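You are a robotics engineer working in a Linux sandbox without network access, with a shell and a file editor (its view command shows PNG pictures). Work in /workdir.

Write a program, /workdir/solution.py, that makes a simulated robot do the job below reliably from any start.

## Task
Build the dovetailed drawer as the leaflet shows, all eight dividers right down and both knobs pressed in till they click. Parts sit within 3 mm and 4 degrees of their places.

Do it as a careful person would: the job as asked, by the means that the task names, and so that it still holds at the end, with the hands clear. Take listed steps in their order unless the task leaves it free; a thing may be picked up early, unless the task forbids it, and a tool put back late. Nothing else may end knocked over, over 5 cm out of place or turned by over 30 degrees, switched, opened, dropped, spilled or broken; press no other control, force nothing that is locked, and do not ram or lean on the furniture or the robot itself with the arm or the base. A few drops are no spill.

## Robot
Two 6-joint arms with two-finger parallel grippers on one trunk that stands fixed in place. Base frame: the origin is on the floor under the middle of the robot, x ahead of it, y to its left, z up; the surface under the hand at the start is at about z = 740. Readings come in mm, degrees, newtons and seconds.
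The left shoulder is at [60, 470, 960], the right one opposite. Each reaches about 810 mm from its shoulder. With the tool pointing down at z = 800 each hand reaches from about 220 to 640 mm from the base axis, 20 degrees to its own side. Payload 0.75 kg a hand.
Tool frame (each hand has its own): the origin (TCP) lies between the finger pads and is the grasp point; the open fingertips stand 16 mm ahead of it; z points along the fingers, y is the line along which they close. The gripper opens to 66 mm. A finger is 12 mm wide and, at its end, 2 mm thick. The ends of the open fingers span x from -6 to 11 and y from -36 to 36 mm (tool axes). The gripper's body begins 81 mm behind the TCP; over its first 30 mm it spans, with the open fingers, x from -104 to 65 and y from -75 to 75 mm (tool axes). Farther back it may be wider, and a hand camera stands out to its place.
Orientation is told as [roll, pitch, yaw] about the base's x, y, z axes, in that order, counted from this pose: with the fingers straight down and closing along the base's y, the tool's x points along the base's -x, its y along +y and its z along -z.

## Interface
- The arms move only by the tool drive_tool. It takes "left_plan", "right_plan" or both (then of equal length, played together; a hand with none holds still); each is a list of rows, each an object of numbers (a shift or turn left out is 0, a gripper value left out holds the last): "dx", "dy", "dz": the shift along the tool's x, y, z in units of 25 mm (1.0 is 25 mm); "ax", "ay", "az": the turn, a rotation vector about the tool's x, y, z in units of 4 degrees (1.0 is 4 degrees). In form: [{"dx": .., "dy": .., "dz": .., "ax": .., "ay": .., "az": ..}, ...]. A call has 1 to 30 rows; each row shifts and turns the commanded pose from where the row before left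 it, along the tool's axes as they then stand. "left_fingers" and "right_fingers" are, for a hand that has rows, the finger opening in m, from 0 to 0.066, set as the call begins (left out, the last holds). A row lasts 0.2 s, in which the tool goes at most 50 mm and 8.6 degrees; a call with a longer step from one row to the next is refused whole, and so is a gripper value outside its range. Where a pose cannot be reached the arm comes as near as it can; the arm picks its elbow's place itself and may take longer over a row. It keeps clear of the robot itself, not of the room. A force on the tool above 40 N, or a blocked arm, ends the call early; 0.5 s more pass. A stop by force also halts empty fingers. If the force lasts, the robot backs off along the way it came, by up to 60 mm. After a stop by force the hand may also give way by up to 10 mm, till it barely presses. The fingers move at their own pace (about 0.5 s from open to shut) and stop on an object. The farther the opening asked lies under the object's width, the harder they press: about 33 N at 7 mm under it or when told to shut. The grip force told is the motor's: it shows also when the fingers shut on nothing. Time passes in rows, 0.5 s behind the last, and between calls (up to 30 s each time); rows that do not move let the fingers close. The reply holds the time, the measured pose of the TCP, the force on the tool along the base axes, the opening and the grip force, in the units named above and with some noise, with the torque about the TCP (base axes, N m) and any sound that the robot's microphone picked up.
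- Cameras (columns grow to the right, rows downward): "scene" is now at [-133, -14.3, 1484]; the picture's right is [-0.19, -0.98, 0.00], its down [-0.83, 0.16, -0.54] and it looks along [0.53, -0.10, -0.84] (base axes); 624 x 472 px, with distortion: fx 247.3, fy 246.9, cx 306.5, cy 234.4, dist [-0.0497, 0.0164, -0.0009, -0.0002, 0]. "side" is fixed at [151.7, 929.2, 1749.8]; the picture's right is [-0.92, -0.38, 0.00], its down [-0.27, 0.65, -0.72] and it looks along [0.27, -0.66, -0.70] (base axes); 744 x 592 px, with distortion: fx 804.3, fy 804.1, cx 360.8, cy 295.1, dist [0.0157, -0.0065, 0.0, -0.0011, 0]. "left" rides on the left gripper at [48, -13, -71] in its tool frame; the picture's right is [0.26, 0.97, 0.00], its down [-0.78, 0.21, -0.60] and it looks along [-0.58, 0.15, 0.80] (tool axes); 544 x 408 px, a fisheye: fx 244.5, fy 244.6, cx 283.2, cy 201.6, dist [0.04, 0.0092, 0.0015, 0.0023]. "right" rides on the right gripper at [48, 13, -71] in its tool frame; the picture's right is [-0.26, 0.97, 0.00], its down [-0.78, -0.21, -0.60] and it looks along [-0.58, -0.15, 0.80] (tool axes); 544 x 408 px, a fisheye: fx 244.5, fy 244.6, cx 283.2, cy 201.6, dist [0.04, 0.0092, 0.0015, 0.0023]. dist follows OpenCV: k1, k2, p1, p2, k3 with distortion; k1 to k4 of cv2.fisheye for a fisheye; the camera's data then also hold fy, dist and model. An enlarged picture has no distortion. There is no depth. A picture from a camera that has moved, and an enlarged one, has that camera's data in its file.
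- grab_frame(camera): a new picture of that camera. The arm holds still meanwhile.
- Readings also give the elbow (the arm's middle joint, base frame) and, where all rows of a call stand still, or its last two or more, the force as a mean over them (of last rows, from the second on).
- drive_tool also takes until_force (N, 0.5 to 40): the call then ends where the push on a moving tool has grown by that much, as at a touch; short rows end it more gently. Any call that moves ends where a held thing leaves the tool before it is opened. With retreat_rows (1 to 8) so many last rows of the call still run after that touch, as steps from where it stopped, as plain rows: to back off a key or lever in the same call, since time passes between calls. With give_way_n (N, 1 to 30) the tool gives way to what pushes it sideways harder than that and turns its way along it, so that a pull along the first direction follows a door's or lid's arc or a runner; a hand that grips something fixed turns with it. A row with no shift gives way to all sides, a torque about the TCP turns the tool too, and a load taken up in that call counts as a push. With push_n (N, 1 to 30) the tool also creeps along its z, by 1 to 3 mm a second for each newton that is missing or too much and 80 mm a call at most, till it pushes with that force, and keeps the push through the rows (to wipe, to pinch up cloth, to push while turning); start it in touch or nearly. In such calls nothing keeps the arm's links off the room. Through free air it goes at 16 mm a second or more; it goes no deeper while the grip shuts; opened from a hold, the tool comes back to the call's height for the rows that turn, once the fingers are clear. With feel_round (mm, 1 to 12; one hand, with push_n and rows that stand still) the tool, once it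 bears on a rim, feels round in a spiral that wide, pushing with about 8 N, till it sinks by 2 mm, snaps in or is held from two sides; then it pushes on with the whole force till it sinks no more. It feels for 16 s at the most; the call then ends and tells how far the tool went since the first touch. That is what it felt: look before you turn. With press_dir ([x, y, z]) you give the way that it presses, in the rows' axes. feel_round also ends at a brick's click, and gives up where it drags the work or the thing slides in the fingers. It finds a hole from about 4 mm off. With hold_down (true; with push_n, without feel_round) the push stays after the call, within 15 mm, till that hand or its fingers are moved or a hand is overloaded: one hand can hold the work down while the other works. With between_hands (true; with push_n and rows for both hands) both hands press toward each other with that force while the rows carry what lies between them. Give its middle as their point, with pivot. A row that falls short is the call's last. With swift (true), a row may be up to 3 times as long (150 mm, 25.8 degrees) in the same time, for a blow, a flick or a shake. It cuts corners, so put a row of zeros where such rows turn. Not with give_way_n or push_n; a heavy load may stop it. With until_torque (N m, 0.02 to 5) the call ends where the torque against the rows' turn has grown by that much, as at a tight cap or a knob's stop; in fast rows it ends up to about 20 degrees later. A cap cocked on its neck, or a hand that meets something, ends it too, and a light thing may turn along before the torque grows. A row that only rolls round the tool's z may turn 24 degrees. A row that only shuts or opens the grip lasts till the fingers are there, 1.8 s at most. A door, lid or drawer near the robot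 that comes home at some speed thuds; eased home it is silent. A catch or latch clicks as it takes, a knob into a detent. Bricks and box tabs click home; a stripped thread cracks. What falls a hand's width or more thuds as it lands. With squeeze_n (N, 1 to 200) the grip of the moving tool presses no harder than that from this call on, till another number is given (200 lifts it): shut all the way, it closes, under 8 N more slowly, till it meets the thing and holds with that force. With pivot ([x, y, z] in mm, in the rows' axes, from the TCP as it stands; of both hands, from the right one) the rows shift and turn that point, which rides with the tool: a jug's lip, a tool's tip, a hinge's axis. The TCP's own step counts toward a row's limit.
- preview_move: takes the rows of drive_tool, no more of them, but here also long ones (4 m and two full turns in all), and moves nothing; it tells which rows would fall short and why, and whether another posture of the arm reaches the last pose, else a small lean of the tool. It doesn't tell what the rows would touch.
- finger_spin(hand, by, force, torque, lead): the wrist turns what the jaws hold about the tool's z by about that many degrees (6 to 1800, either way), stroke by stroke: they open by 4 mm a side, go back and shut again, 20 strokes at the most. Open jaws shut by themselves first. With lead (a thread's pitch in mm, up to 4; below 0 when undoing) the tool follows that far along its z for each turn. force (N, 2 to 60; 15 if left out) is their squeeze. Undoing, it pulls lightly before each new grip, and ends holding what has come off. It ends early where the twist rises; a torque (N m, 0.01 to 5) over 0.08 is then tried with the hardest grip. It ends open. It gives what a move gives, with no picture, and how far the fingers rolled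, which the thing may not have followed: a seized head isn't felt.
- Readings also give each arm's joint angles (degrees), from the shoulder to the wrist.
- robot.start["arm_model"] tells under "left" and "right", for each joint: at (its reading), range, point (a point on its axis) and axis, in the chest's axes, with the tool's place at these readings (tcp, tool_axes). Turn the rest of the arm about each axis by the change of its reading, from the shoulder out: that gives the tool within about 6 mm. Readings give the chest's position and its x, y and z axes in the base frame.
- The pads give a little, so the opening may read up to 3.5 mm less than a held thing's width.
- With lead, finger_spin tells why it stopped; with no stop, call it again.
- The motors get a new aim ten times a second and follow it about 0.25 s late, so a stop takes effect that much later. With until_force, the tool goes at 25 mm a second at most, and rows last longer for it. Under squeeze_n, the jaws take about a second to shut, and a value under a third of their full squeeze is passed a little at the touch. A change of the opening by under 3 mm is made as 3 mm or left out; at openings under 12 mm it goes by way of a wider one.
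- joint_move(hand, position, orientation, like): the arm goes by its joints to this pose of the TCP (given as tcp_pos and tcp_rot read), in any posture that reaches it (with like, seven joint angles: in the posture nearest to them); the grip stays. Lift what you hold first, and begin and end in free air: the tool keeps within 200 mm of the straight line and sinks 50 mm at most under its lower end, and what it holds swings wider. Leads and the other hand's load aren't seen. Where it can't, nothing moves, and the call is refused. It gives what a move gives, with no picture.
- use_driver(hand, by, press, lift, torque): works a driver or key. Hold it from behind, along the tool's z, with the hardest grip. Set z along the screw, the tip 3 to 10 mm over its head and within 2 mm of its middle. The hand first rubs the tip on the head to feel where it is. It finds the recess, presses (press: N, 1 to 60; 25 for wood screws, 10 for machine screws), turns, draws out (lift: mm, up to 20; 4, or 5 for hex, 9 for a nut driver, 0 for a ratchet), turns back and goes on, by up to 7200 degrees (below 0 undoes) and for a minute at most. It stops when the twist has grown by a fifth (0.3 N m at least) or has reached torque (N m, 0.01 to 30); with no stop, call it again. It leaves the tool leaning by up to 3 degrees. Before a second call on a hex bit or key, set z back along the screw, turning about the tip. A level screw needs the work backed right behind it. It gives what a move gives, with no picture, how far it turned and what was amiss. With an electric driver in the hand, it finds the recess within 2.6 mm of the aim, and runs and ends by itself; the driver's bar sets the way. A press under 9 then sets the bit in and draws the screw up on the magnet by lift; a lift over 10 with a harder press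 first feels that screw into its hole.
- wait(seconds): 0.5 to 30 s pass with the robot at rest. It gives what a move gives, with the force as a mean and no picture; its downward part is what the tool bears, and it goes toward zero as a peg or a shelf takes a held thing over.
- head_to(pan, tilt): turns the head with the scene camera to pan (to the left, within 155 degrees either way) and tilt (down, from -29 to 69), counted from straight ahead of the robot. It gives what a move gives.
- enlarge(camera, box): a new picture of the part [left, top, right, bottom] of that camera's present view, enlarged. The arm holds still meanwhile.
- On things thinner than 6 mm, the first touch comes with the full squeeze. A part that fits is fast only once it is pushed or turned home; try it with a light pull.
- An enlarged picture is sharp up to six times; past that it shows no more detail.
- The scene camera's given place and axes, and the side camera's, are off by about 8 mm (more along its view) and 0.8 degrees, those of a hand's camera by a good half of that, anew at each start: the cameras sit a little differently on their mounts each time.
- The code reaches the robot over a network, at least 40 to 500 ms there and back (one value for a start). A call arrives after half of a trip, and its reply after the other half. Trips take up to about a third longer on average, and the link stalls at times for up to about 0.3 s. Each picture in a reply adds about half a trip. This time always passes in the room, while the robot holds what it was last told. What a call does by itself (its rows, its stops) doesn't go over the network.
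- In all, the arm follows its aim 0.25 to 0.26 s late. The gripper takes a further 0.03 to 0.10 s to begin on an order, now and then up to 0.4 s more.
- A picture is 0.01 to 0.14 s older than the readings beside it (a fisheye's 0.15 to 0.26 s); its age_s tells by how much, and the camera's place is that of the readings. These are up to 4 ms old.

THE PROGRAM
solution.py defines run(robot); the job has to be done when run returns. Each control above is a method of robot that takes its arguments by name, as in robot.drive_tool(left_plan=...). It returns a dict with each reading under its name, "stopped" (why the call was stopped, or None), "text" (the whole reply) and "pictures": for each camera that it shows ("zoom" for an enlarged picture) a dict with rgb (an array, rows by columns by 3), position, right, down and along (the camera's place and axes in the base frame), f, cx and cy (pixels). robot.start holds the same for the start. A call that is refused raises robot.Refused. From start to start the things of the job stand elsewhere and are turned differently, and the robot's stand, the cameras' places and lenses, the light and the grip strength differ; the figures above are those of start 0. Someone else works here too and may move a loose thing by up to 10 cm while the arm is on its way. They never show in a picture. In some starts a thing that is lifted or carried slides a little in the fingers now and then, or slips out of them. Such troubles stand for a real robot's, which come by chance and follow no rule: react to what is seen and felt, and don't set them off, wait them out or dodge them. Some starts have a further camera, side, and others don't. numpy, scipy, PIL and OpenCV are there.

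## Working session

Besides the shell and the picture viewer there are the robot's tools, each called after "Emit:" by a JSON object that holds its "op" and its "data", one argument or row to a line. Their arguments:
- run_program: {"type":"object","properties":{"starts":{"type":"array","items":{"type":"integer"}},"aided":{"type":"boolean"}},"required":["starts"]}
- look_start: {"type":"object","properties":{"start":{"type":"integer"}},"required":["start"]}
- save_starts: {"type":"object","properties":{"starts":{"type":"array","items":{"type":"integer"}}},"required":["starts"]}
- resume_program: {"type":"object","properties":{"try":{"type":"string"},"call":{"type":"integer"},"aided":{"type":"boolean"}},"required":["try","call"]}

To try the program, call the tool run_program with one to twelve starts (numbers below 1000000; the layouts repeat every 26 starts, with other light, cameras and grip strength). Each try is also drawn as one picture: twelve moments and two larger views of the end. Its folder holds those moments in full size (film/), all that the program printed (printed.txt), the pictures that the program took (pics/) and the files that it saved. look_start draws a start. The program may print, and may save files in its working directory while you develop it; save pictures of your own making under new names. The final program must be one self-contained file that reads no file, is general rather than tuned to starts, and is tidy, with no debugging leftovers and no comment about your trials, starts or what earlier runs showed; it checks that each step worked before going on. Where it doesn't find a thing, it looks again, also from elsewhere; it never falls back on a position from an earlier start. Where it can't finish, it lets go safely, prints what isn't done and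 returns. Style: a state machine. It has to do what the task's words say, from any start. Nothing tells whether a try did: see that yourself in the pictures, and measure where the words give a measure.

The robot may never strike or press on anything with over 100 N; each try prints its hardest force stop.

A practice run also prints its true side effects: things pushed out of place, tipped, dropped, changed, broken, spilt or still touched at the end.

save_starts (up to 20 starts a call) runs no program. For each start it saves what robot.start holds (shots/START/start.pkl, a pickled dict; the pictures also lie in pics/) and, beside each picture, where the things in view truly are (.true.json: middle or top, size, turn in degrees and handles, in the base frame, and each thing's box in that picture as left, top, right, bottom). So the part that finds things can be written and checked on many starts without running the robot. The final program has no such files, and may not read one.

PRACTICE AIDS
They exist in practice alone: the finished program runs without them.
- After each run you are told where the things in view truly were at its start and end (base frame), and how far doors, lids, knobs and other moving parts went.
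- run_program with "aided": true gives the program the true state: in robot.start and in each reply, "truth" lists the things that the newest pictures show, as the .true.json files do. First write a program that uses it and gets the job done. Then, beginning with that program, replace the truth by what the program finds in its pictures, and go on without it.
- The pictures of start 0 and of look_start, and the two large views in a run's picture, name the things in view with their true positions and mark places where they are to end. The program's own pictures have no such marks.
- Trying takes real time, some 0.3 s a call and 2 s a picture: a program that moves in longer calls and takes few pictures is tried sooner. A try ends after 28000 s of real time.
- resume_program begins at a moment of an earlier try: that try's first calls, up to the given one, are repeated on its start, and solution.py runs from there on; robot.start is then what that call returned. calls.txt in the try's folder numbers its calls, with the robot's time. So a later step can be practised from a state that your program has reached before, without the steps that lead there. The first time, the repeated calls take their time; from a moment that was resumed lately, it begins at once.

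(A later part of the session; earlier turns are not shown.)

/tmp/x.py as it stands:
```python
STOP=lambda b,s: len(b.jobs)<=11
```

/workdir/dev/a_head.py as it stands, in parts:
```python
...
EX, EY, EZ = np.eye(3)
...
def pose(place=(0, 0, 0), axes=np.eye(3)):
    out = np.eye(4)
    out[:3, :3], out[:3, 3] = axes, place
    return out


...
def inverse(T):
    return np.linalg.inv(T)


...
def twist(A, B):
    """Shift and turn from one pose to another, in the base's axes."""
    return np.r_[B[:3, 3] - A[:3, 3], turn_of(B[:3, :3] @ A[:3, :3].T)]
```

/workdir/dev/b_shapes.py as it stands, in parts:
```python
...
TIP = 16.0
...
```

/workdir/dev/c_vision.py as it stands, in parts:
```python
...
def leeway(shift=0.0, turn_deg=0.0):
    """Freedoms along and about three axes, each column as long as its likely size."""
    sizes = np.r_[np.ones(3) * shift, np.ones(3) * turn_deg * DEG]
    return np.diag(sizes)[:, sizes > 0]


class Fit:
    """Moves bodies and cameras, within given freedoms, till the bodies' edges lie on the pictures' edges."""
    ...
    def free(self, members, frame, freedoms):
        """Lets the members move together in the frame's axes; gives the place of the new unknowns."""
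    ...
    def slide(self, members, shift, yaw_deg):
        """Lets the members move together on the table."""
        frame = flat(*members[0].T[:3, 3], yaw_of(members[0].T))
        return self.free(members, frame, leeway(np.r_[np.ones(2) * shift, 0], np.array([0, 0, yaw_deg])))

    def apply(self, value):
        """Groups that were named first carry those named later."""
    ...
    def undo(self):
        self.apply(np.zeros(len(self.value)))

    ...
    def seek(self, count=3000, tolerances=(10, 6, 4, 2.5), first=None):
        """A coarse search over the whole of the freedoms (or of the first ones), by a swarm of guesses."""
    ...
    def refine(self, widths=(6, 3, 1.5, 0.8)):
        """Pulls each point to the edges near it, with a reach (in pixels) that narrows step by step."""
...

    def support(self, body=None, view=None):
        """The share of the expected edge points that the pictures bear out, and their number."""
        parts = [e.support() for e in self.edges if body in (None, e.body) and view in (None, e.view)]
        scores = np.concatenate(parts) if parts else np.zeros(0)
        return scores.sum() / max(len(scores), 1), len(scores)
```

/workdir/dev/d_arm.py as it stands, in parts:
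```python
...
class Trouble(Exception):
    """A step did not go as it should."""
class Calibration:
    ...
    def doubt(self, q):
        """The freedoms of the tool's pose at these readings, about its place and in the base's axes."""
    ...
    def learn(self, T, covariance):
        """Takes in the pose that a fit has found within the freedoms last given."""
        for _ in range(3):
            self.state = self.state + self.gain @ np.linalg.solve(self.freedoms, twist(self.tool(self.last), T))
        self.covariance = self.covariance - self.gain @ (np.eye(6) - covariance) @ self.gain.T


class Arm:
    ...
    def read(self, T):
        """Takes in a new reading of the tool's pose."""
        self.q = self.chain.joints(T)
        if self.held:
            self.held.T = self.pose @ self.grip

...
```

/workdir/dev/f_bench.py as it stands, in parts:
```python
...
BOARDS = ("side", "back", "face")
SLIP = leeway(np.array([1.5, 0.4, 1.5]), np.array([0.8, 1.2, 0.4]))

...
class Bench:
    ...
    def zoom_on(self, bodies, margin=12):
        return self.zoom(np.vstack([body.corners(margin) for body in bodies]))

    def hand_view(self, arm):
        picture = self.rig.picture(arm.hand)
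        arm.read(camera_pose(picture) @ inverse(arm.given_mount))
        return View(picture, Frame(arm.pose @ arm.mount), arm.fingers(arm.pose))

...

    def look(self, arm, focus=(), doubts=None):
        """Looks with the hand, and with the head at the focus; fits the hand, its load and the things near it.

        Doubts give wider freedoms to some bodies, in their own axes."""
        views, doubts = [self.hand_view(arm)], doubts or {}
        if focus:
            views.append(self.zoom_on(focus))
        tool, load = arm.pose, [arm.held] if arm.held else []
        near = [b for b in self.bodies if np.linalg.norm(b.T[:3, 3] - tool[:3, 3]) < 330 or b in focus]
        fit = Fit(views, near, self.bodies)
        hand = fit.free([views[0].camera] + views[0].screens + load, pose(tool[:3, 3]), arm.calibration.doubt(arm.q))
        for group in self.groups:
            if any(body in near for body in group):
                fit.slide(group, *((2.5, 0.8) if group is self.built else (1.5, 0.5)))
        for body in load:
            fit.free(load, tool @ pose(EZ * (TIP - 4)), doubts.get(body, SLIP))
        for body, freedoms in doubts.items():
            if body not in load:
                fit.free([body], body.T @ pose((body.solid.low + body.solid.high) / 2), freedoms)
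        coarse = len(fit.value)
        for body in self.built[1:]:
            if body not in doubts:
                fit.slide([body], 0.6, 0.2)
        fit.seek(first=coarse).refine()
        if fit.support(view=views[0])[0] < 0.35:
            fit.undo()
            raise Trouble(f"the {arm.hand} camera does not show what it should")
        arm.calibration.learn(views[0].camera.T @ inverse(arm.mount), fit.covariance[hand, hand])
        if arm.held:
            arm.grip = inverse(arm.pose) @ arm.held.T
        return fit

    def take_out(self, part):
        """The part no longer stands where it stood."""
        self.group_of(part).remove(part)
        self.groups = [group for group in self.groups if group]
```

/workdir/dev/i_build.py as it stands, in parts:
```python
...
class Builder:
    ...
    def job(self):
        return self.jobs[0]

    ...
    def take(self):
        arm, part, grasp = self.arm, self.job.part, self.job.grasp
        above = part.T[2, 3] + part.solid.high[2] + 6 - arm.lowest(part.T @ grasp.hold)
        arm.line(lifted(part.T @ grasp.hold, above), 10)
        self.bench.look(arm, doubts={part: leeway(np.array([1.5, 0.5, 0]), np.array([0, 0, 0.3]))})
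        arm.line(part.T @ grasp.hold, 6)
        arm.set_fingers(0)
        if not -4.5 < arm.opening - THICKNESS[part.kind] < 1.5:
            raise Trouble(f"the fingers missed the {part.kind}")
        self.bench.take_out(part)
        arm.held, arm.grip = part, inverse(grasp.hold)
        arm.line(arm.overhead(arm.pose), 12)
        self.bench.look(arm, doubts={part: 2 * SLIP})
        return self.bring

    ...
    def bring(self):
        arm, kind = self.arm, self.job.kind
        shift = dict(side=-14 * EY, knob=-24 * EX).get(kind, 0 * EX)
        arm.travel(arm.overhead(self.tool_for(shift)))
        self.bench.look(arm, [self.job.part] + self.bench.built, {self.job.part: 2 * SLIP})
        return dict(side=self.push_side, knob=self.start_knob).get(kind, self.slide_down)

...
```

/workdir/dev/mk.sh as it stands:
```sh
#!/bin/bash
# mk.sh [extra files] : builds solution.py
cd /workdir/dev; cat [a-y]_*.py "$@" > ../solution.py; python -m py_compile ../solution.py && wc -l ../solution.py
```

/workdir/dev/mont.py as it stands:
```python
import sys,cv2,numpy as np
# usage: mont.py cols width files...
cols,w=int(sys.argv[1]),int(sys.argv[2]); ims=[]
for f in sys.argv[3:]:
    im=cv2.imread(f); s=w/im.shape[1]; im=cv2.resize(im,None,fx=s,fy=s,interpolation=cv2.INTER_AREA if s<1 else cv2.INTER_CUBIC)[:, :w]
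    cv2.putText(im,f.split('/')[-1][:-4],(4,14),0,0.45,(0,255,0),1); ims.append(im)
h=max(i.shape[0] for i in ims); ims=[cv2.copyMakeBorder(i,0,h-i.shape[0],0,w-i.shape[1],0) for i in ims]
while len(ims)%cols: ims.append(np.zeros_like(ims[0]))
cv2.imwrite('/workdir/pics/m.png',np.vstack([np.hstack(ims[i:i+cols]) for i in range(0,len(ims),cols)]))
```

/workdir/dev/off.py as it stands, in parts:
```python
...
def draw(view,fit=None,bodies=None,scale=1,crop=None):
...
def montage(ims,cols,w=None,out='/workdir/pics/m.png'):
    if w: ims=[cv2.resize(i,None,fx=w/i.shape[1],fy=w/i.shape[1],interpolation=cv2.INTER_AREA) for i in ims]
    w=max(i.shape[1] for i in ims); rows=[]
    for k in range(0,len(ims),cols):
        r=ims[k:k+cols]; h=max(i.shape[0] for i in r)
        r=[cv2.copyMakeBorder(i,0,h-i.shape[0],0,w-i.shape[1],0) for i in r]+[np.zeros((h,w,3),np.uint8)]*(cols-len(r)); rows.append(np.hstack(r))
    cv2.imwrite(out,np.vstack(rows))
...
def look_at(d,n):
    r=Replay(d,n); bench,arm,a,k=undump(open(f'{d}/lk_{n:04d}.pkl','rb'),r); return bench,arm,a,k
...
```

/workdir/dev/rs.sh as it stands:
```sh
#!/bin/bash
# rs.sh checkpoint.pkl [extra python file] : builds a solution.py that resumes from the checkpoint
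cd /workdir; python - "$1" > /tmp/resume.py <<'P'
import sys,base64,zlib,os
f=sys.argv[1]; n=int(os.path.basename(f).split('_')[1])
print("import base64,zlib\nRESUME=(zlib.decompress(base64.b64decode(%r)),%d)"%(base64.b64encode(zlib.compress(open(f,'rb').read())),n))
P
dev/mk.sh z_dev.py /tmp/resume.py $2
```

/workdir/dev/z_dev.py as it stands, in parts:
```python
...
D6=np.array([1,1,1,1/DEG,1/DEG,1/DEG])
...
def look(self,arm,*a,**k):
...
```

Emit:
{"op": "resume_program", "data": {
  "try": "017_start0",
  "call": 27
}}

```text
start 0: the program ran to its end; ended at 202 s after 77 calls; force stops 0; side effects: none; picture: runs/018_start0/film.png
truly, at the start (base frame, mm): oak drawer bottom middle [594.0, -27.0, 745.0], turned -17.0 degrees; dovetailed side middle [572.0, 128.0, 768.0], turned -108.0 degrees; dovetailed side middle [576.0, -176.0, 768.0], turned 85.0 degrees; ash back board middle [518.0, 373.0, 768.0], turned -25.0 degrees; walnut face board middle [606.0, -478.0, 768.0], turned -169.0 degrees; long divider middle [526.0, 263.0, 767.0], turned 0.0 degrees; long divider middle [526.0, 228.0, 767.0], turned 0.0 degrees; long divider middle [525.0, 193.0, 767.0], turned 0.0 degrees; short divider middle [563.0, -266.0, 767.0], turned -2.0 degrees; short divider middle [562.0, -301.0, 767.0], turned -2.0 degrees; short divider middle [561.0, -336.0, 767.0], turned -2.0 degrees; short divider middle [560.0, -371.0, 767.0], turned -2.0 degrees; short divider middle [559.0, -406.0, 767.0], turned -2.0 degrees; turned knob middle [714.0, -283.0, 760.0], turned -72.0 degrees; turned knob middle [732.0, -340.0, 760.0], turned -72.0 degrees; wide grooved holder middle [561.0, -336.0, 749.0], turned -92.0 degrees
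truly, at the end (base frame, mm): oak drawer bottom middle [375.0, -18.0, 745.0], turned -2.0 degrees; dovetailed side middle [253.0, -14.0, 768.0], turned -2.0 degrees; dovetailed side middle [497.0, -21.0, 768.0], turned 179.0 degrees; ash back board middle [378.0, 66.0, 768.0], turned 178.0 degrees; walnut face board middle [606.0, -478.0, 768.0], turned -169.0 degrees; long divider middle [526.0, 263.0, 767.0], turned 0.0 degrees; long divider middle [526.0, 228.0, 767.0], turned 0.0 degrees; long divider middle [525.0, 193.0, 767.0], turned 0.0 degrees; short divider middle [563.0, -266.0, 767.0], turned -2.0 degrees; short divider middle [562.0, -301.0, 767.0], turned -2.0 degrees; short divider middle [561.0, -336.0, 767.0], turned -2.0 degrees; short divider middle [560.0, -371.0, 767.0], turned -2.0 degrees; short divider middle [559.0, -406.0, 767.0], turned -2.0 degrees; turned knob middle [714.0, -283.0, 760.0], turned -72.0 degrees; turned knob middle [732.0, -340.0, 760.0], turned -72.0 degrees; narrow grooved holder middle [526.0, 228.0, 749.0], turned -90.0 degrees
.0 -0.1] sup 0.72 0.86 part 0.76/600 grip [-0.0  0.0  0.1 -0.1 -0.3 -0.1]  off [ 0.4  0.7  0.3  0.0 -0.3 -0.1] 3s
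[75] release the near side t=151 real=74
  move 77 l 5 miss [ 1.3 -0.3 -0.8 -0.1 -0.1  0.2] F [-1.0  3.0 -7.0] w 34.2 
  look 77 corr [-0.1  0.8  0.2  0.0 -0.0 -0.1] sup 0.77 0.81 part 0.79/664  2s
[79] choose the back t=156 real=78
[79] reach the back t=156 real=79
  grasp left tilt 0 at 20 open 38/38 cost 0.4
  move 81 l 33 miss [-0.0 -0.3 -0.8  0.2 -0.1  0.1] F [-15.0   3.0   0.0] w 38.4 
  look 81 corr [ 2.0 -0.1 -0.2 -0.5 -0.1 -0.1] sup 0.80 0.76 part 0.90/859  2s
[83] take the back t=166 real=84
  move 84 l 2 miss [ 1.8 -1.0  2.3 -0.4 -0.4  0.0] F [ 3.0  0.0  4.0] w 38.4 
  look 84 corr [-0.0 -0.2  0.4  0.4 -0.1 -0.0] sup 0.81 part 0.88/383  1s
  move 86 l 6 miss [ 0.5  0.0  1.0 -0.0 -0.2 -0.4] F [ 4.0 -2.0  5.0] w 38.4 
  move 88 l 7 miss [-1.4  0.9 -3.1  0.2  0.3  0.0] F [-1.0  0.0 -8.0] w 15.7  off [-129.8 -313.8   77.1   -0.5    0.1  156.3]
  look 88 corr [-0.3 -0.0  0.2  0.1 -0.1 -0.0] sup 0.77 part 0.77/406 grip [-0.5  0.3 -0.7  0.3 -0.4 -0.3]  off [-130.3 -313.4   77.8   -0.0   -0.3  156.7] 1s
[89] bring the back t=176 real=91
  move 91 l 36 miss [-1.5 -0.1 -1.7  0.1  0.3 -0.1] F [-6.0  9.0 -1.0] w 15.7  off [ 1.7  0.2 78.2 -0.1 -0.3 -0.1]
  look 91 corr [-0.4 -0.9 -0.2  0.5  0.1 -0.1] sup 0.71 0.80 part 0.70/546 grip [-0.1 -1.5 -4.6 -1.7  2.0 -0.1]  off [ 0.9  0.5 83.3  1.2  1.5 -0.1] 2s
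[93] slide_down the back t=186 real=100
  move 94 l 4 miss [ 1.8 -0.7  1.8 -0.2 -0.5 -0.2] F [-7.0  9.0  2.0] w 15.7  off [-2.2 -0.7 63.9  0.2  0.5 -0.2]
  look 94 corr [-0.2  0.5 -0.2  0.0 -0.0 -0.0] sup 0.69 0.81 part 0.70/542 grip [-1.1  0.0 -0.4 -0.1 -0.4  0.1]  off [ 0.1 -1.2 64.0  0.3  0.1 -0.3] 3s
  move 97 l 6 miss [ 0.4 -0.6  0.1  0.0  0.0  0.3] F [ 0.0 -2.0  4.0] w 15.7  off [-0.4 -1.0 52.1 -0.0 -0.0  0.3]
  move 98 l 14 miss [-0.7 -0.4  7.6  0.1 -0.2  0.3] F [-2.0  2.0 19.0] w 15.7  off [ 0.6  0.2  5.7 -0.1  0.1  0.3]
  look 98 corr [-0.3  0.7 -0.6  0.1 -0.0 -0.1] sup 0.75 0.83 part 0.75/503 grip [-0.2 -0.1 -0.0 -0.2  0.7  0.3]  off [ 0.6  0.0  5.4 -0.0  0.9 -0.1] 3s
[100] release the back t=196 real=112
  move 102 l 7 miss [ 0.2 -0.1  0.6 -0.1 -0.1 -0.0] F [-1.0  2.0 -7.0] w 37.8 
  look 102 corr [ 0.2  1.7 -0.0 -0.1  0.0 -0.0] sup 0.84 0.83 part 0.85/546  3s
END real 117 [('side', array([ 2.0,  0.0,  0.9, -0.2, -0.2,  0.1])), ('side', array([ 1.2, -0.4,  0.2, -0.3, -0.1, -0.6])), ('back', array([ 2.2,  0.8,  0.7, -0.2, -0.2, -0.1]))]
```

```bash
cd /workdir; head -42 runs/018_start0/printed.txt | cut -c1-200; sed -n '26,29p' runs/018_start0/calls.txt; python dev/mont.py 2 950 runs/018_start0/L_00{45,48,51,94,98}.jpg runs/018_start0/L_0102.jpg 2>&1 | tail -1; ls runs/018_start0/*.jpg
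```

```text
[27] choose the far side t=55 real=0
[27] reach the far side t=55 real=1
  grasp right tilt 20 at -20 open 34/34 cost 1.7
  move 28 l 26 miss [-0.4  0.3 -0.2 -0.1  0.1 -0.0] F [-8.0 -4.0 -6.0] w 0.0 
  move 30 r 43 miss [ 0.6  1.1 -0.0  0.3 -0.0  0.0] F [-13.0  -9.0   1.0] w 33.9 
  look 30 corr [-2.0  1.1  3.5 -2.8 -3.4  1.2] sup 0.79 0.72 part 0.79/431  2s
[32] take the far side t=73 real=10
  move 33 r 3 miss [-0.2  0.2 -0.0 -0.1  0.2  0.2] F [-12.0  -7.0   3.0] w 33.9 
  look 33 corr [-0.7 -0.6 -0.5  0.2 -0.1  0.0] sup 0.80 part 0.82/373  1s
  move 35 r 6 miss [-0.1  0.0 -0.4 -0.1  0.2  0.2] F [-12.0  -8.0   3.0] w 33.9 
  move 37 r 7 miss [-2.6 -2.3 -8.2 -0.6  1.1 -0.3] F [-2.0 -1.0 -8.0] w 11.2  off [-156.5  -81.6   71.7    0.3    0.9  -93.6]
  look 37 corr [-0.2 -1.3 -0.4 -0.3 -0.1 -0.2] sup 0.78 part 0.81/228 grip [ 0.7 -0.3 -0.5 -0.5  0.4  0.2]  off [-157.1  -82.9   72.2   -0.6    1.1  -94.1] 2s
[38] bring the far side t=83 real=17
  move 40 r 58 miss [ 0.6  0.2 -4.5 -0.7 -0.1 -0.2] F [23.0 17.0 -2.0] w 11.2  off [ -0.3 -14.8  75.2  -0.1   0.7  -0.2]
  look 40 corr [-2.1 -3.5 -4.7 -4.7  0.5 -0.9] sup 0.82 0.75 part 0.76/554 grip [ 0.0  0.0  0.3 -0.0 -0.1 -0.3]  off [ -7.6 -12.4  68.1   0.1   5.5  -0.7] 2s
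[42] push_side the far side t=97 real=28
  move 43 r 7 miss [-0.7 -1.5 -3.2 -0.4 -0.2  0.0] F [ 0.0  0.0  3.0] w 11.2  off [ -1.8 -13.5   4.6  -0.2   0.4   0.0]
  look 43 corr [-0.5 -1.0 -1.0 -0.2  0.3 -0.0] sup 0.86 0.75 part 0.81/589 grip [-0.0 -0.1  0.1  0.1 -0.1  0.1]  off [ -2.9 -12.9   3.4   0.3   0.7   0.0] 2s
  move 46 r 3 miss [ 1.8 -1.0  1.8 -0.1 -0.2  0.0] F [19.0 14.0 -4.0] w 11.2  off [ -1.0 -11.0   0.7  -0.2   0.1   0.0]
  look 46 corr [ 0.6 -0.5 -0.3  0.1  0.1  0.1] sup 0.84 part 0.82/230 grip [-0.0  0.0 -0.1  0.0  0.3  0.0]  off [ -1.3 -11.4   0.7  -0.1  -0.3   0.1] 2s
  move 48 r 6 miss [ 3.3 -1.7  1.9 -0.1 -0.2 -0.2] F [20.0 14.0 -5.0] w 11.2  off [-1.7 -1.5  0.8 -0.2  0.1 -0.2]
  look 48 corr [ 0.3 -0.6 -0.1 -0.1 -0.0  0.1] sup 0.84 0.74 part 0.81/494 grip [ 0.1  0.0 -0.1  0.0 -0.1 -0.0]  off [-1.8 -2.3  0.7 -0.2  0.3  0.1] 2s
[50] release the far side t=106 real=39
  move 52 r 5 miss [ 0.1 -0.6  0.7  0.2 -0.2 -0.3] F [-2.0 -2.0 -7.0] w 34.2 
  look 52 corr [-0.0 -0.6 -0.0  0.1 -0.0  0.0] sup 0.85 0.76 part 0.84/693  2s
[54] choose the near side t=111 real=43
[54] reach the near side t=111 real=43
  grasp left tilt -10 at 20 open 34/34 cost 2.3
  move 55 r 25 miss [-0.6  1.4  1.4  0.0 -0.3 -0.0] F [ 0.0  0.0 -7.0] w 34.2 
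  move 56 l 25 miss [-0.4 -0.6 -0.2  0.1  0.3  0.4] F [-18.0  12.0  -0.0] w 33.9 
  look 56 corr [-1.0  0.0 -0.0  0.0 -0.4 -0.1] sup 0.72 0.73 part 0.72/704  3s
[58] take the near side t=125 real=51
  move 59 l 2 miss [ 0.6 -0.1  1.9 -0.1 -0.3 -0.0] F [ 3.0 -2.0  4.0] w 33.9 
  look 59 corr [-0.3 -0.2 -0.1  0.2 -0.1  0.0] sup 0.72 part 0.80/447  1s
  move 61 l 6 miss [ 0.2 -0.3  1.1 -0.2 -0.0  0.1] F [ 4.0 -4.0  4.0] w 33.9 
  move 63 l 7 miss [-1.0  0.4 -7.5  0.4  0.7  0.1] F [-3.0  0.0 -8.0] w 11.2  off [-149.6  314.0   72.4   -0.7   -0.5 -106.6]
  look 63 corr [-0.3  0.1  0.4 -0.1  0.0 -0.0] sup 0.69 part 0.65/436 grip [ 0.1 -0.0 -0.1  0.3 -0.2  0.0]  off [-149.6  314.0   72.9   -0.2   -0.7 -106.8] 1s
[64] bring the near side t=135 real=58
  move 65 l 28 miss [ 0.0  0.6 -3.4  0.3  0.1 -0.2] F [-6.0 21.0 -2.0] w 11.2  off [ -0.8 -14.0  76.8  -0.1   0.3  -0.2]
  look 65 corr [-0.6  1.7  0.5 -0.7 -1.5  0.1] sup 0.66 0.68 part 0.67/727 grip [ 0.1 -0.1 -0.1  0.0 -0.2  0.1]  off [ -1.5 -13.2  77.2   1.4  -0.2  -0.0] 2s
[67] push_side the near side t=142 real=64
  move 68 l 7 miss [ 0.0  0.4 -1.4  0.4  0.2 -0.2] F [-1.0  4.0  3.0] w 11.2  off [ -0.7 -14.1   6.7  -0.2   0.4  -0.2]
26 54.9 s joint_move
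27 55.2 s enlarge
28 62.1 s drive_tool
29 69.1 s drive_tool
AttributeError: 'NoneType' object has no attribute 'shape'
runs/018_start0/L_0030.jpg
runs/018_start0/L_0033.jpg
runs/018_start0/L_0037.jpg
runs/018_start0/L_0040.jpg
runs/018_start0/L_0043.jpg
runs/018_start0/L_0046.jpg
runs/018_start0/L_0048.jpg
runs/018_start0/L_0052.jpg
runs/018_start0/L_0056.jpg
runs/018_start0/L_0059.jpg
runs/018_start0/L_0063.jpg
runs/018_start0/L_0065.jpg
runs/018_start0/L_0068.jpg
runs/018_start0/L_0071.jpg
runs/018_start0/L_0073.jpg
runs/018_start0/L_0077.jpg
runs/018_start0/L_0081.jpg
runs/018_start0/L_0084.jpg
runs/018_start0/L_0088.jpg
runs/018_start0/L_0091.jpg
runs/018_start0/L_0094.jpg
runs/018_start0/L_0098.jpg
runs/018_start0/L_0102.jpg
```

```bash
cd /workdir; python dev/mont.py 2 950 runs/018_start0/L_00{48,88,91,94,98}.jpg runs/018_start0/L_0102.jpg; sed -n 43,50p runs/018_start0/printed.txt | cut -c1-200
```

```text
  look 68 corr [-0.1  0.9 -0.3 -0.0  0.1 -0.0] sup 0.76 0.88 part 0.78/658 grip [-0.0  0.0  0.0 -0.0 -0.1 -0.0]  off [ -1.1 -14.0   6.4  -0.4   0.4  -0.0] 2s
  move 71 l 3 miss [ 0.2 -1.2  1.5 -0.2 -0.2 -0.0] F [-4.0 11.0  3.0] w 11.2  off [ 1.4 -8.6  0.5  0.2 -0.2 -0.0]
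  look 71 corr [ 0.3  0.7 -0.2 -0.1 -0.0 -0.1] sup 0.75 part 0.75/433 grip [ 0.0  0.0 -0.0 -0.1 -0.0  0.0]  off [ 1.1 -8.1  0.3  0.1 -0.3 -0.2] 1s
  move 73 l 6 miss [-1.5 -1.7  1.2 -0.5 -0.1 -0.0] F [-7.0 15.0  2.0] w 11.2  off [ 2.1  0.6  0.0  0.1 -0.5 -0.0]
  look 73 corr [ 0.5  0.2  0.2 -0.2 -0.0 -0.1] sup 0.72 0.86 part 0.76/600 grip [-0.0  0.0  0.1 -0.1 -0.3 -0.1]  off [ 0.4  0.7  0.3  0.0 -0.3 -0.1] 3s
[75] release the near side t=151 real=74
  move 77 l 5 miss [ 1.3 -0.3 -0.8 -0.1 -0.1  0.2] F [-1.0  3.0 -7.0] w 34.2 
  look 77 corr [-0.1  0.8  0.2  0.0 -0.0 -0.1] sup 0.77 0.81 part 0.79/664  2s
```

View /workdir/pics/m.png

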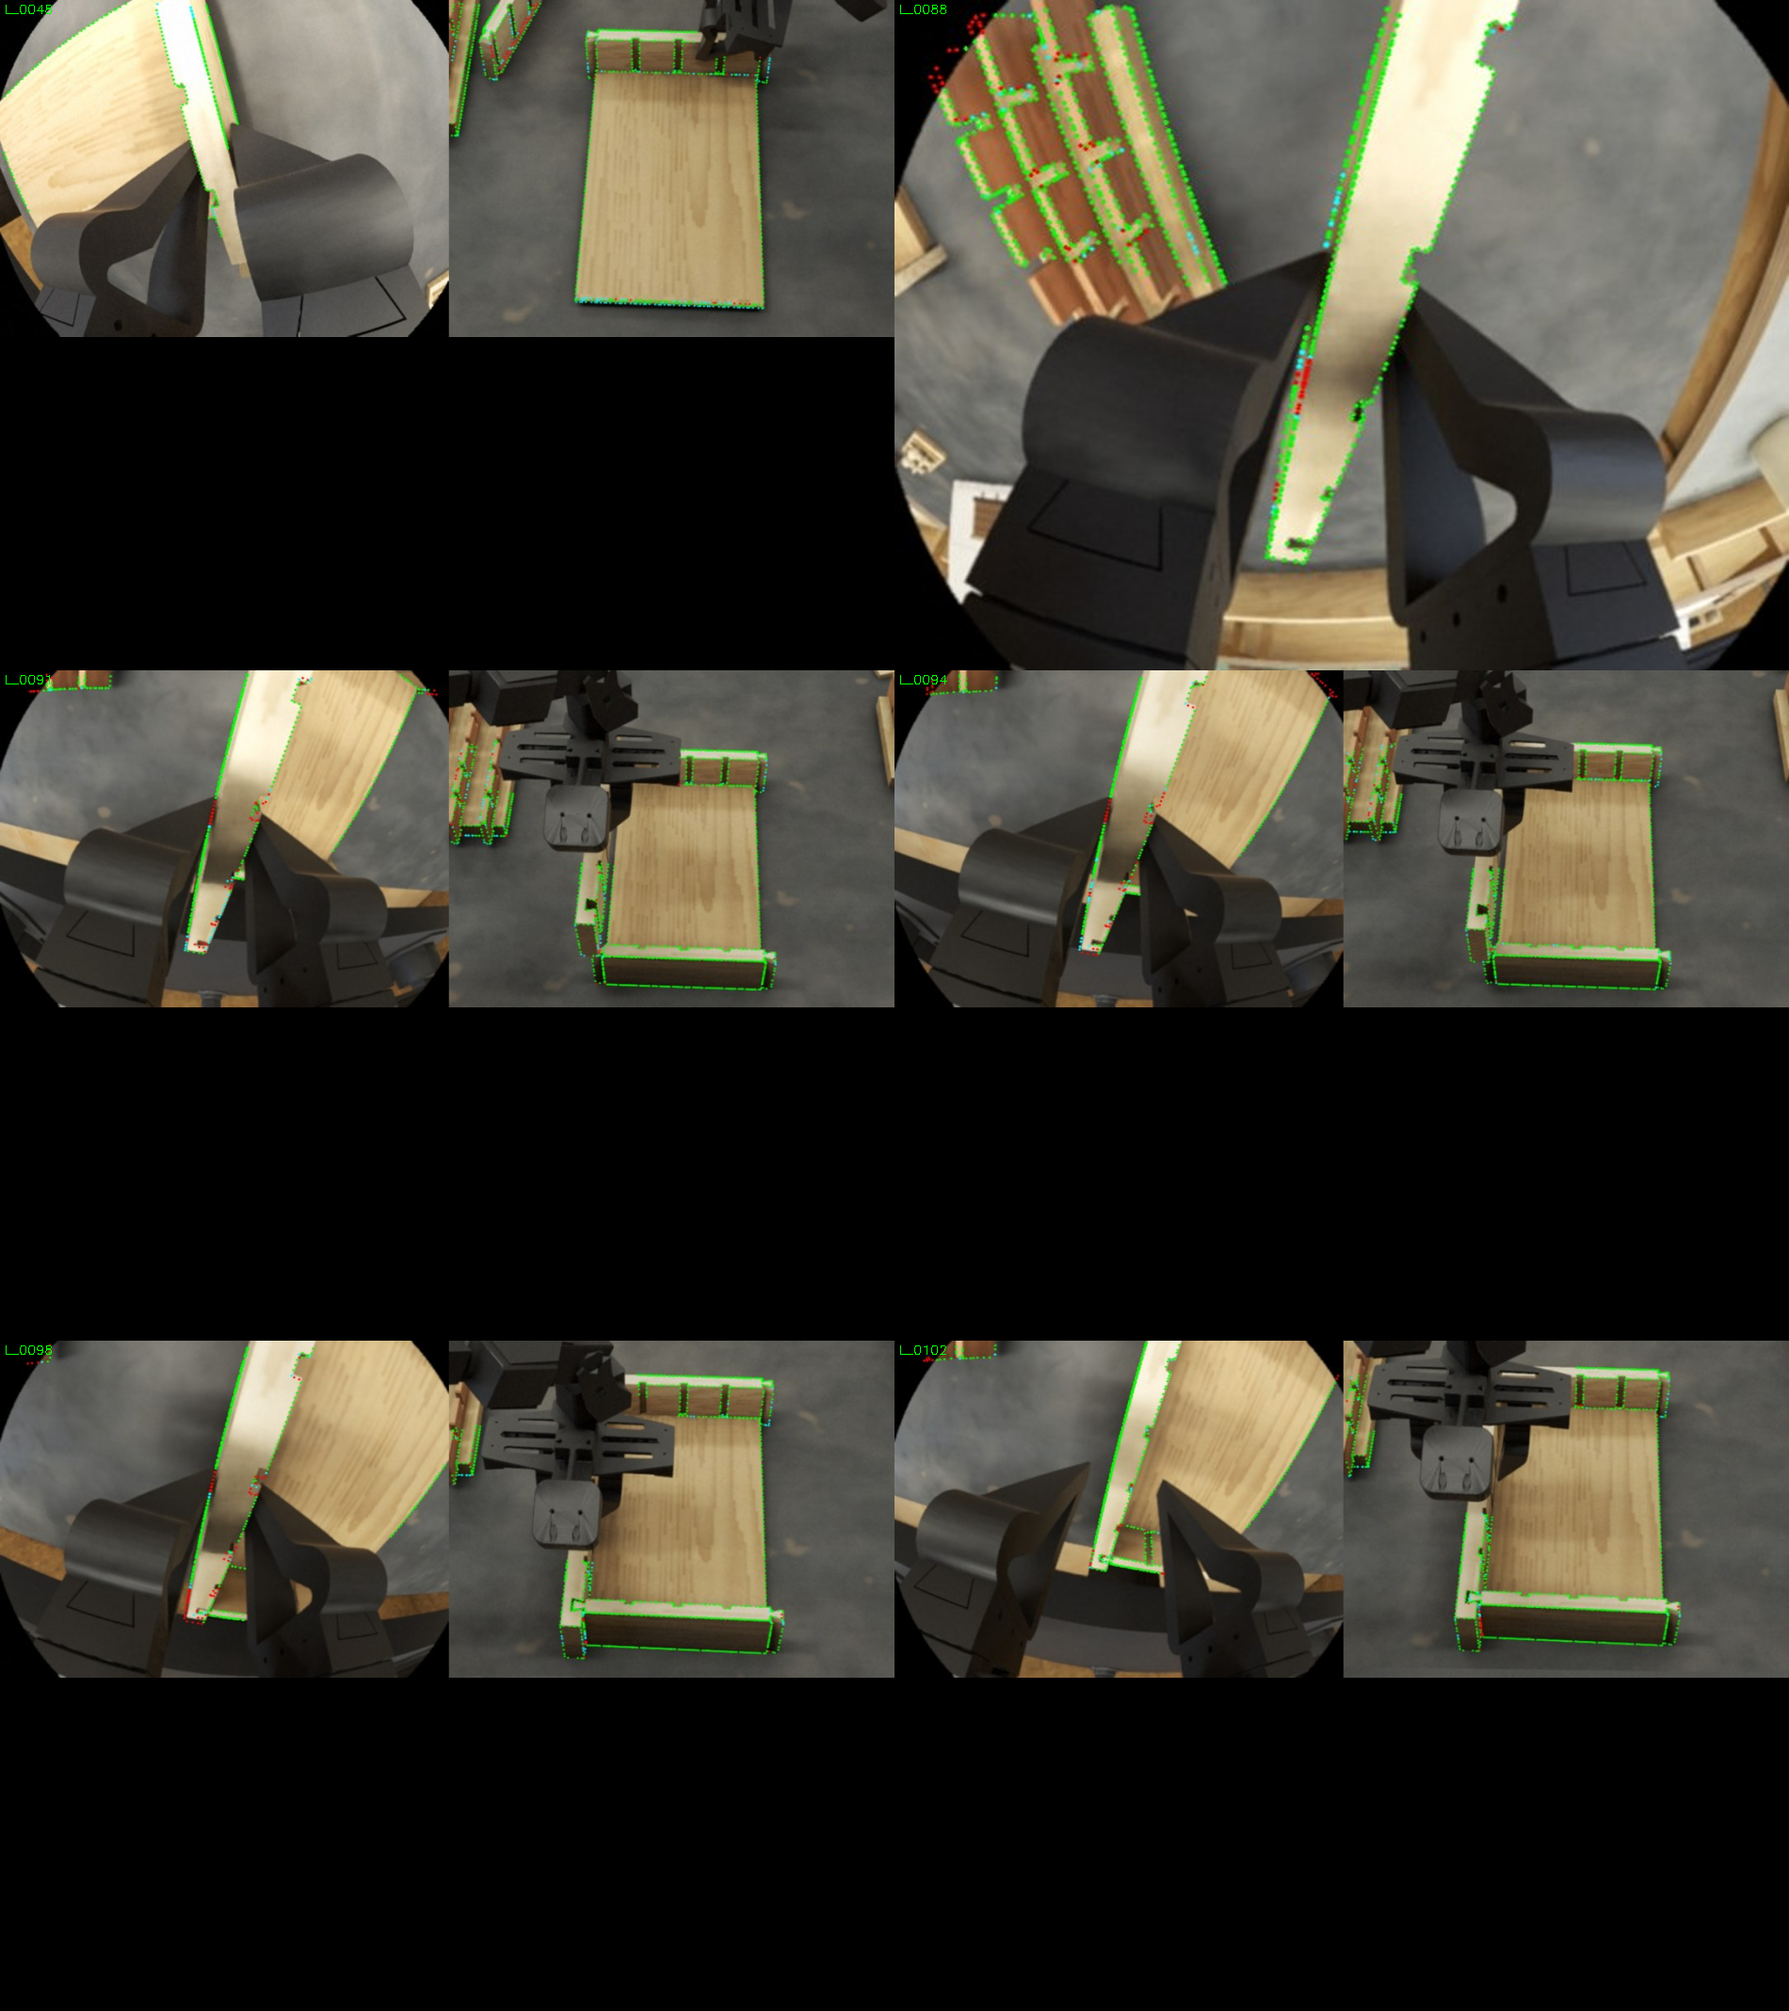

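```bash
cd /workdir; python - <<'E'
s=open('dev/c_vision.py').read()
s=s.replace('''    def support(self, body=None, view=None):''','''    def solve(self, first=None, bias=0.0):
        """Refines both from the start and from a search, and keeps the better; the bias favours the first."""
        results = []
        for search in (False, True):
            self.undo()
            fit = self.seek(first=first).refine() if search else self.refine((3, 2, 1.2, 0.8))
            results.append((fit.support()[0] - 0.001 * self.value @ self.value - bias * search,
                            self.value, self.edges, self.covariance))
        _, value, self.edges, self.covariance = max(results, key=lambda result: result[0])
        self.apply(value)
        return self

    def support(self, body=None, view=None):''')
open('dev/c_vision.py','w').write(s)
s=open('dev/f_bench.py').read()
s=s.replace("SLIP = leeway(np.array([1.5, 0.4, 1.5]), np.array([0.8, 1.2, 0.4]))","""SLIP = leeway(np.array([3, 0, 3]), np.array([0, 3, 0]))
GIVE = leeway(np.array([0.5, 0.3, 0.5]), np.array([0.3, 0.4, 0.3]))""")
a=s.index("    def look(self"); b=s.index("    def take_out")
s=s[:a]+'''    def look(self, arm, focus=(), doubts=None):
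        """Looks with the hand, and with the head at the focus; fits the hand, its load and the things near it.

        Doubts give wider freedoms to some bodies, in their own axes."""
        views, doubts = [self.hand_view(arm)], doubts or {}
        if focus:
            views.append(self.zoom_on(focus))
        tool, load = arm.pose, [arm.held] if arm.held else []
        pads = tool @ pose(EZ * (TIP - 4))
        if load:
            fit = Fit(views[:1], load)
            slip = fit.free(load, pads, SLIP)
            fit.free(load, pads, GIVE)
            fit.solve(slip.stop, 0.02)
        near = [b for b in self.bodies if np.linalg.norm(b.T[:3, 3] - tool[:3, 3]) < 330 or b in focus]
        fit = Fit(views, near, self.bodies)
        hand = fit.free([views[0].camera] + views[0].screens + load, pose(tool[:3, 3]), arm.calibration.doubt(arm.q))
        groups = sorted((group for group in self.groups if any(body in near for body in group)),
                        key=lambda group: min(np.linalg.norm(body.T[:3, 3] - tool[:3, 3]) for body in group))
        for group in groups[:1]:
            fit.slide(group, 2, 0.7)
        for body, freedoms in doubts.items():
            fit.free([body], body.T @ pose((body.solid.low + body.solid.high) / 2), freedoms)
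        coarse = len(fit.value)
        for group in groups[1:]:
            fit.slide(group, 2, 0.7)
        for body in self.built[1:]:
            if body not in doubts:
                fit.slide([body], 0.6, 0.2)
        if load:
            fit.free(load, pads, GIVE)
        if fit.solve(coarse).support(view=views[0])[0] < 0.35:
            fit.undo()
            raise Trouble(f"the {arm.hand} camera does not show what it should")
        arm.calibration.learn(views[0].camera.T @ inverse(arm.mount), fit.covariance[hand, hand])
        if load:
            arm.grip = inverse(arm.pose) @ arm.held.T
        return fit

'''+s[b:]
open('dev/f_bench.py','w').write(s)
s=open('dev/i_build.py').read()
s=s.replace(", doubts={part: 2 * SLIP}","").replace(", {self.job.part: 2 * SLIP}","")
open('dev/i_build.py','w').write(s)
E
cat > /tmp/lk.py <<'E'
exec(open('/workdir/dev/off.py').read())
d=sys.argv[1]; ims=[]
for n in map(int,sys.argv[2:]):
    bench,arm,a,k=look_at(d,n); T0,G0=arm.pose,arm.grip; t=time.time()
    if arm.held: a=a[:1]; k={}
    fit=bench.look(arm,*a,**k)
    print(n,'corr',twist(T0,arm.pose)*D6,['%.2f'%fit.support(view=v)[0] for v in fit.views],*(['%.2f'%fit.support(arm.held)[0],twist(np.eye(4),arm.grip@inverse(G0))*D6] if arm.held else []),'%.1fs'%(time.time()-t))
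    ims+=[draw(v,fit) for v in fit.views]
montage(ims,min(3,len(ims)),w=620)
E
python /tmp/lk.py runs/018_start0 37 40 63 65 88 91 94
```

```text
37 corr [-0.22 -1.12 -0.30 -0.29 -0.13 -0.18] ['0.78'] 0.81 [ 0.75 -0.28 -0.64 -0.47  0.20  0.12] 0.4s
40 corr [-2.17 -3.48 -4.51 -4.77  0.46 -0.88] ['0.82', '0.75'] 0.76 [-0.05  0.01  0.42 -0.02 -0.01 -0.22] 0.6s
63 corr [-0.27  0.10  0.43 -0.08  0.01 -0.05] ['0.69'] 0.65 [ 0.10 -0.07 -0.09  0.33 -0.24  0.02] 0.4s
65 corr [-0.58  1.73  0.52 -0.74 -1.50  0.09] ['0.66', '0.68'] 0.67 [ 0.05 -0.11 -0.09  0.02 -0.18  0.12] 0.4s
88 corr [-0.32 -0.01  0.24  0.06 -0.09 -0.01] ['0.78'] 0.77 [-0.51  0.28 -0.65  0.34 -0.36 -0.32] 0.3s
91 corr [-0.08  0.25 -0.34  0.12  0.23 -0.03] ['0.68', '0.82'] 0.70 [ 0.10 -0.08  0.07 -0.08 -0.12  0.08] 0.6s
94 corr [-0.19  0.55 -0.17  0.02 -0.01 -0.03] ['0.69', '0.81'] 0.70 [-1.05  0.02 -0.43 -0.09 -0.26  0.06] 0.6s
```

```bash
cd /workdir; echo 'STOP=lambda b,s: len(b.jobs)<=9' > /tmp/x.py; dev/rs.sh runs/018_start0/ck_0079_choose.pkl /tmp/x.py
```

```text
1636 ../solution.py
```

Emit:
{"op": "resume_program", "data": {
  "try": "018_start0",
  "call": 79
}}

```text
start 0: the program ran to its end; ended at 193 s after 18 calls; force stops 0; side effects: drawer back is still touched; picture: runs/019_start0/film.png
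truly, at the start (base frame, mm): oak drawer bottom middle [594.0, -27.0, 745.0], turned -17.0 degrees; dovetailed side middle [572.0, 128.0, 768.0], turned -108.0 degrees; dovetailed side middle [576.0, -176.0, 768.0], turned 85.0 degrees; ash back board middle [518.0, 373.0, 768.0], turned -25.0 degrees; walnut face board middle [606.0, -478.0, 768.0], turned -169.0 degrees; long divider middle [526.0, 263.0, 767.0], turned 0.0 degrees; long divider middle [526.0, 228.0, 767.0], turned 0.0 degrees; long divider middle [525.0, 193.0, 767.0], turned 0.0 degrees; short divider middle [563.0, -266.0, 767.0], turned -2.0 degrees; short divider middle [562.0, -301.0, 767.0], turned -2.0 degrees; short divider middle [561.0, -336.0, 767.0], turned -2.0 degrees; short divider middle [560.0, -371.0, 767.0], turned -2.0 degrees; short divider middle [559.0, -406.0, 767.0], turned -2.0 degrees; turned knob middle [714.0, -283.0, 760.0], turned -72.0 degrees; turned knob middle [732.0, -340.0, 760.0], turned -72.0 degrees; wide grooved holder middle [561.0, -336.0, 749.0], turned -92.0 degrees
truly, at the end (base frame, mm): oak drawer bottom middle [375.0, -17.0, 746.0], turned -1.0 degrees; dovetailed side middle [255.0, -15.0, 768.0], turned -1.0 degrees; dovetailed side middle [501.0, -22.0, 768.0], turned 179.0 degrees; ash back board middle [382.0, 67.0, 824.0], turned 179.0 degrees; walnut face board middle [606.0, -478.0, 768.0], turned -169.0 degrees; long divider middle [526.0, 263.0, 767.0], turned 0.0 degrees; long divider middle [526.0, 228.0, 767.0], turned 0.0 degrees; long divider middle [525.0, 193.0, 767.0], turned 0.0 degrees; short divider middle [563.0, -266.0, 767.0], turned -2.0 degrees; short divider middle [562.0, -301.0, 767.0], turned -2.0 degrees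; short divider middle [561.0, -336.0, 767.0], turned -2.0 degrees; short divider middle [560.0, -371.0, 767.0], turned -2.0 degrees; short divider middle [559.0, -406.0, 767.0], turned -2.0 degrees; turned knob middle [714.0, -283.0, 760.0], turned -72.0 degrees; turned knob middle [732.0, -340.0, 760.0], turned -72.0 degrees; narrow grooved holder middle [526.0, 228.0, 749.0], turned -90.0 degrees
[79] choose the back t=156 real=0
[79] reach the back t=156 real=1
  grasp left tilt 0 at 20 open 38/38 cost 0.4
  move 81 l 33 miss [-0.3 -0.4  0.0  0.2  0.1 -0.2] F [-15.0   3.0   0.0] w 38.4 
  look 81 corr [ 2.2 -0.1  0.0 -0.4 -0.1 -0.1] sup 0.78 0.74 part 0.88/859  3s
[83] take the back t=166 real=7
  move 84 l 2 miss [ 2.0 -1.4  2.5  0.0 -0.4  0.1] F [ 4.0 -1.0  4.0] w 38.4 
  look 84 corr [-0.5 -0.2  0.2  0.3 -0.1 -0.0] sup 0.80 part 0.88/383  1s
  move 86 l 6 miss [ 1.0  0.3  0.6  0.0 -0.0  0.1] F [ 4.0 -1.0  5.0] w 38.4 
  move 88 l 7 miss [-1.6  0.2 -4.0 -0.1  0.4  0.0] F [-2.0  0.0 -8.0] w 15.7  off [-130.4 -312.4   76.5   -0.3   -0.2  156.9]
  look 88 corr [-0.3  0.0  0.5  0.1 -0.1 -0.0] sup 0.75 part 0.73/404 grip [ 0.1  0.3 -0.2  0.3 -0.2  0.0]  off [-130.2 -312.5   77.0    0.0   -0.5  156.8] 2s
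[89] bring the back t=176 real=15
  move 91 l 36 miss [ 1.1  0.3 -0.3  0.0  0.1 -0.2] F [-9.0 13.0 -2.0] w 15.7  off [-0.9 -0.3 79.6 -0.0 -0.1 -0.2]
  look 91 corr [ 0.1  0.1 -0.2  0.2  0.3 -0.1] sup 0.67 0.81 part 0.70/544 grip [ 0.1 -0.1  0.1 -0.1 -0.1  0.0]  off [-0.7 -0.5 79.2 -0.1 -0.6 -0.4] 3s
[93] slide_down the back t=186 real=24
  move 94 l 3 miss [-0.7  0.2 -0.6 -0.1  0.4 -0.0] F [ 2.0 -2.0  4.0] w 15.7  off [ 1.0 -1.5 61.3  0.1 -0.4 -0.0]
  look 94 corr [-0.3  0.3 -0.2  0.3  0.1  0.0] sup 0.68 0.80 part 0.66/542 grip [-1.1 -1.5 -5.0 -1.7  2.4 -0.3]  off [ 0.6 -2.4 67.0  1.6  2.0  0.3] 2s
  move 97 l 8 miss [ 4.6 -0.1  9.7 -0.6 -0.9  0.3] F [-10.0  14.0   8.0] w 15.7  off [-5.3 -1.2 62.1  0.6  0.9  0.3]
Traceback (most recent call last):
  File "solution.py", line 1630, in run
    try: state=b.step(state) if hasattr(b,'step') else state()
                                                       ~~~~~^^
  File "solution.py", line 1518, in slide_down
    raise Trouble(f"{job.name} stands on the rim")
<run_path>.Trouble: the back stands on the rim

END real 30 [('side', array([ 2.3, -1.1,  0.9, -0.2, -0.2,  0.1])), ('side', array([ 0.4, -0.5,  0.2, -0.3, -0.1, -0.1]))]
```

```bash
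cd /workdir; cat > /tmp/t.py <<'E'
exec(open('/workdir/dev/off.py').read())
bench,arm,a,k=look_at('runs/019_start0',94); G0=arm.grip
v=bench.hand_view(arm); part=arm.held; pads=arm.pose@pose(EZ*12); ims=[draw(v,bodies=[],scale=2.2)[:,450:900]]
for search in(0,1):
    part.T=arm.pose@G0
    fit=Fit([v],[part]); slip=fit.free([part],pads,SLIP); fit.free([part],pads,GIVE)
    if search: fit.seek(first=3).refine()
    else: fit.refine((3,2,1.2,.8))
    print(fit.support(),fit.value); ims.append(draw(v,fit,scale=2.2)[:,450:900])
part.T=arm.pose@G0; ims.append(draw(v,bodies=[part],scale=2.2)[:,450:900])
montage(ims,4)
E
python /tmp/t.py
```

```text
(np.float64(0.5352943899014478), 397) [-0.01 -0.03  0.02 -0.00 -0.12 -0.00  0.03  0.00  0.02]
(np.float64(0.6137640675698087), 398) [-0.22 -1.63  0.87 -0.03 -3.96 -0.27 -5.67  0.12 -0.86]
```

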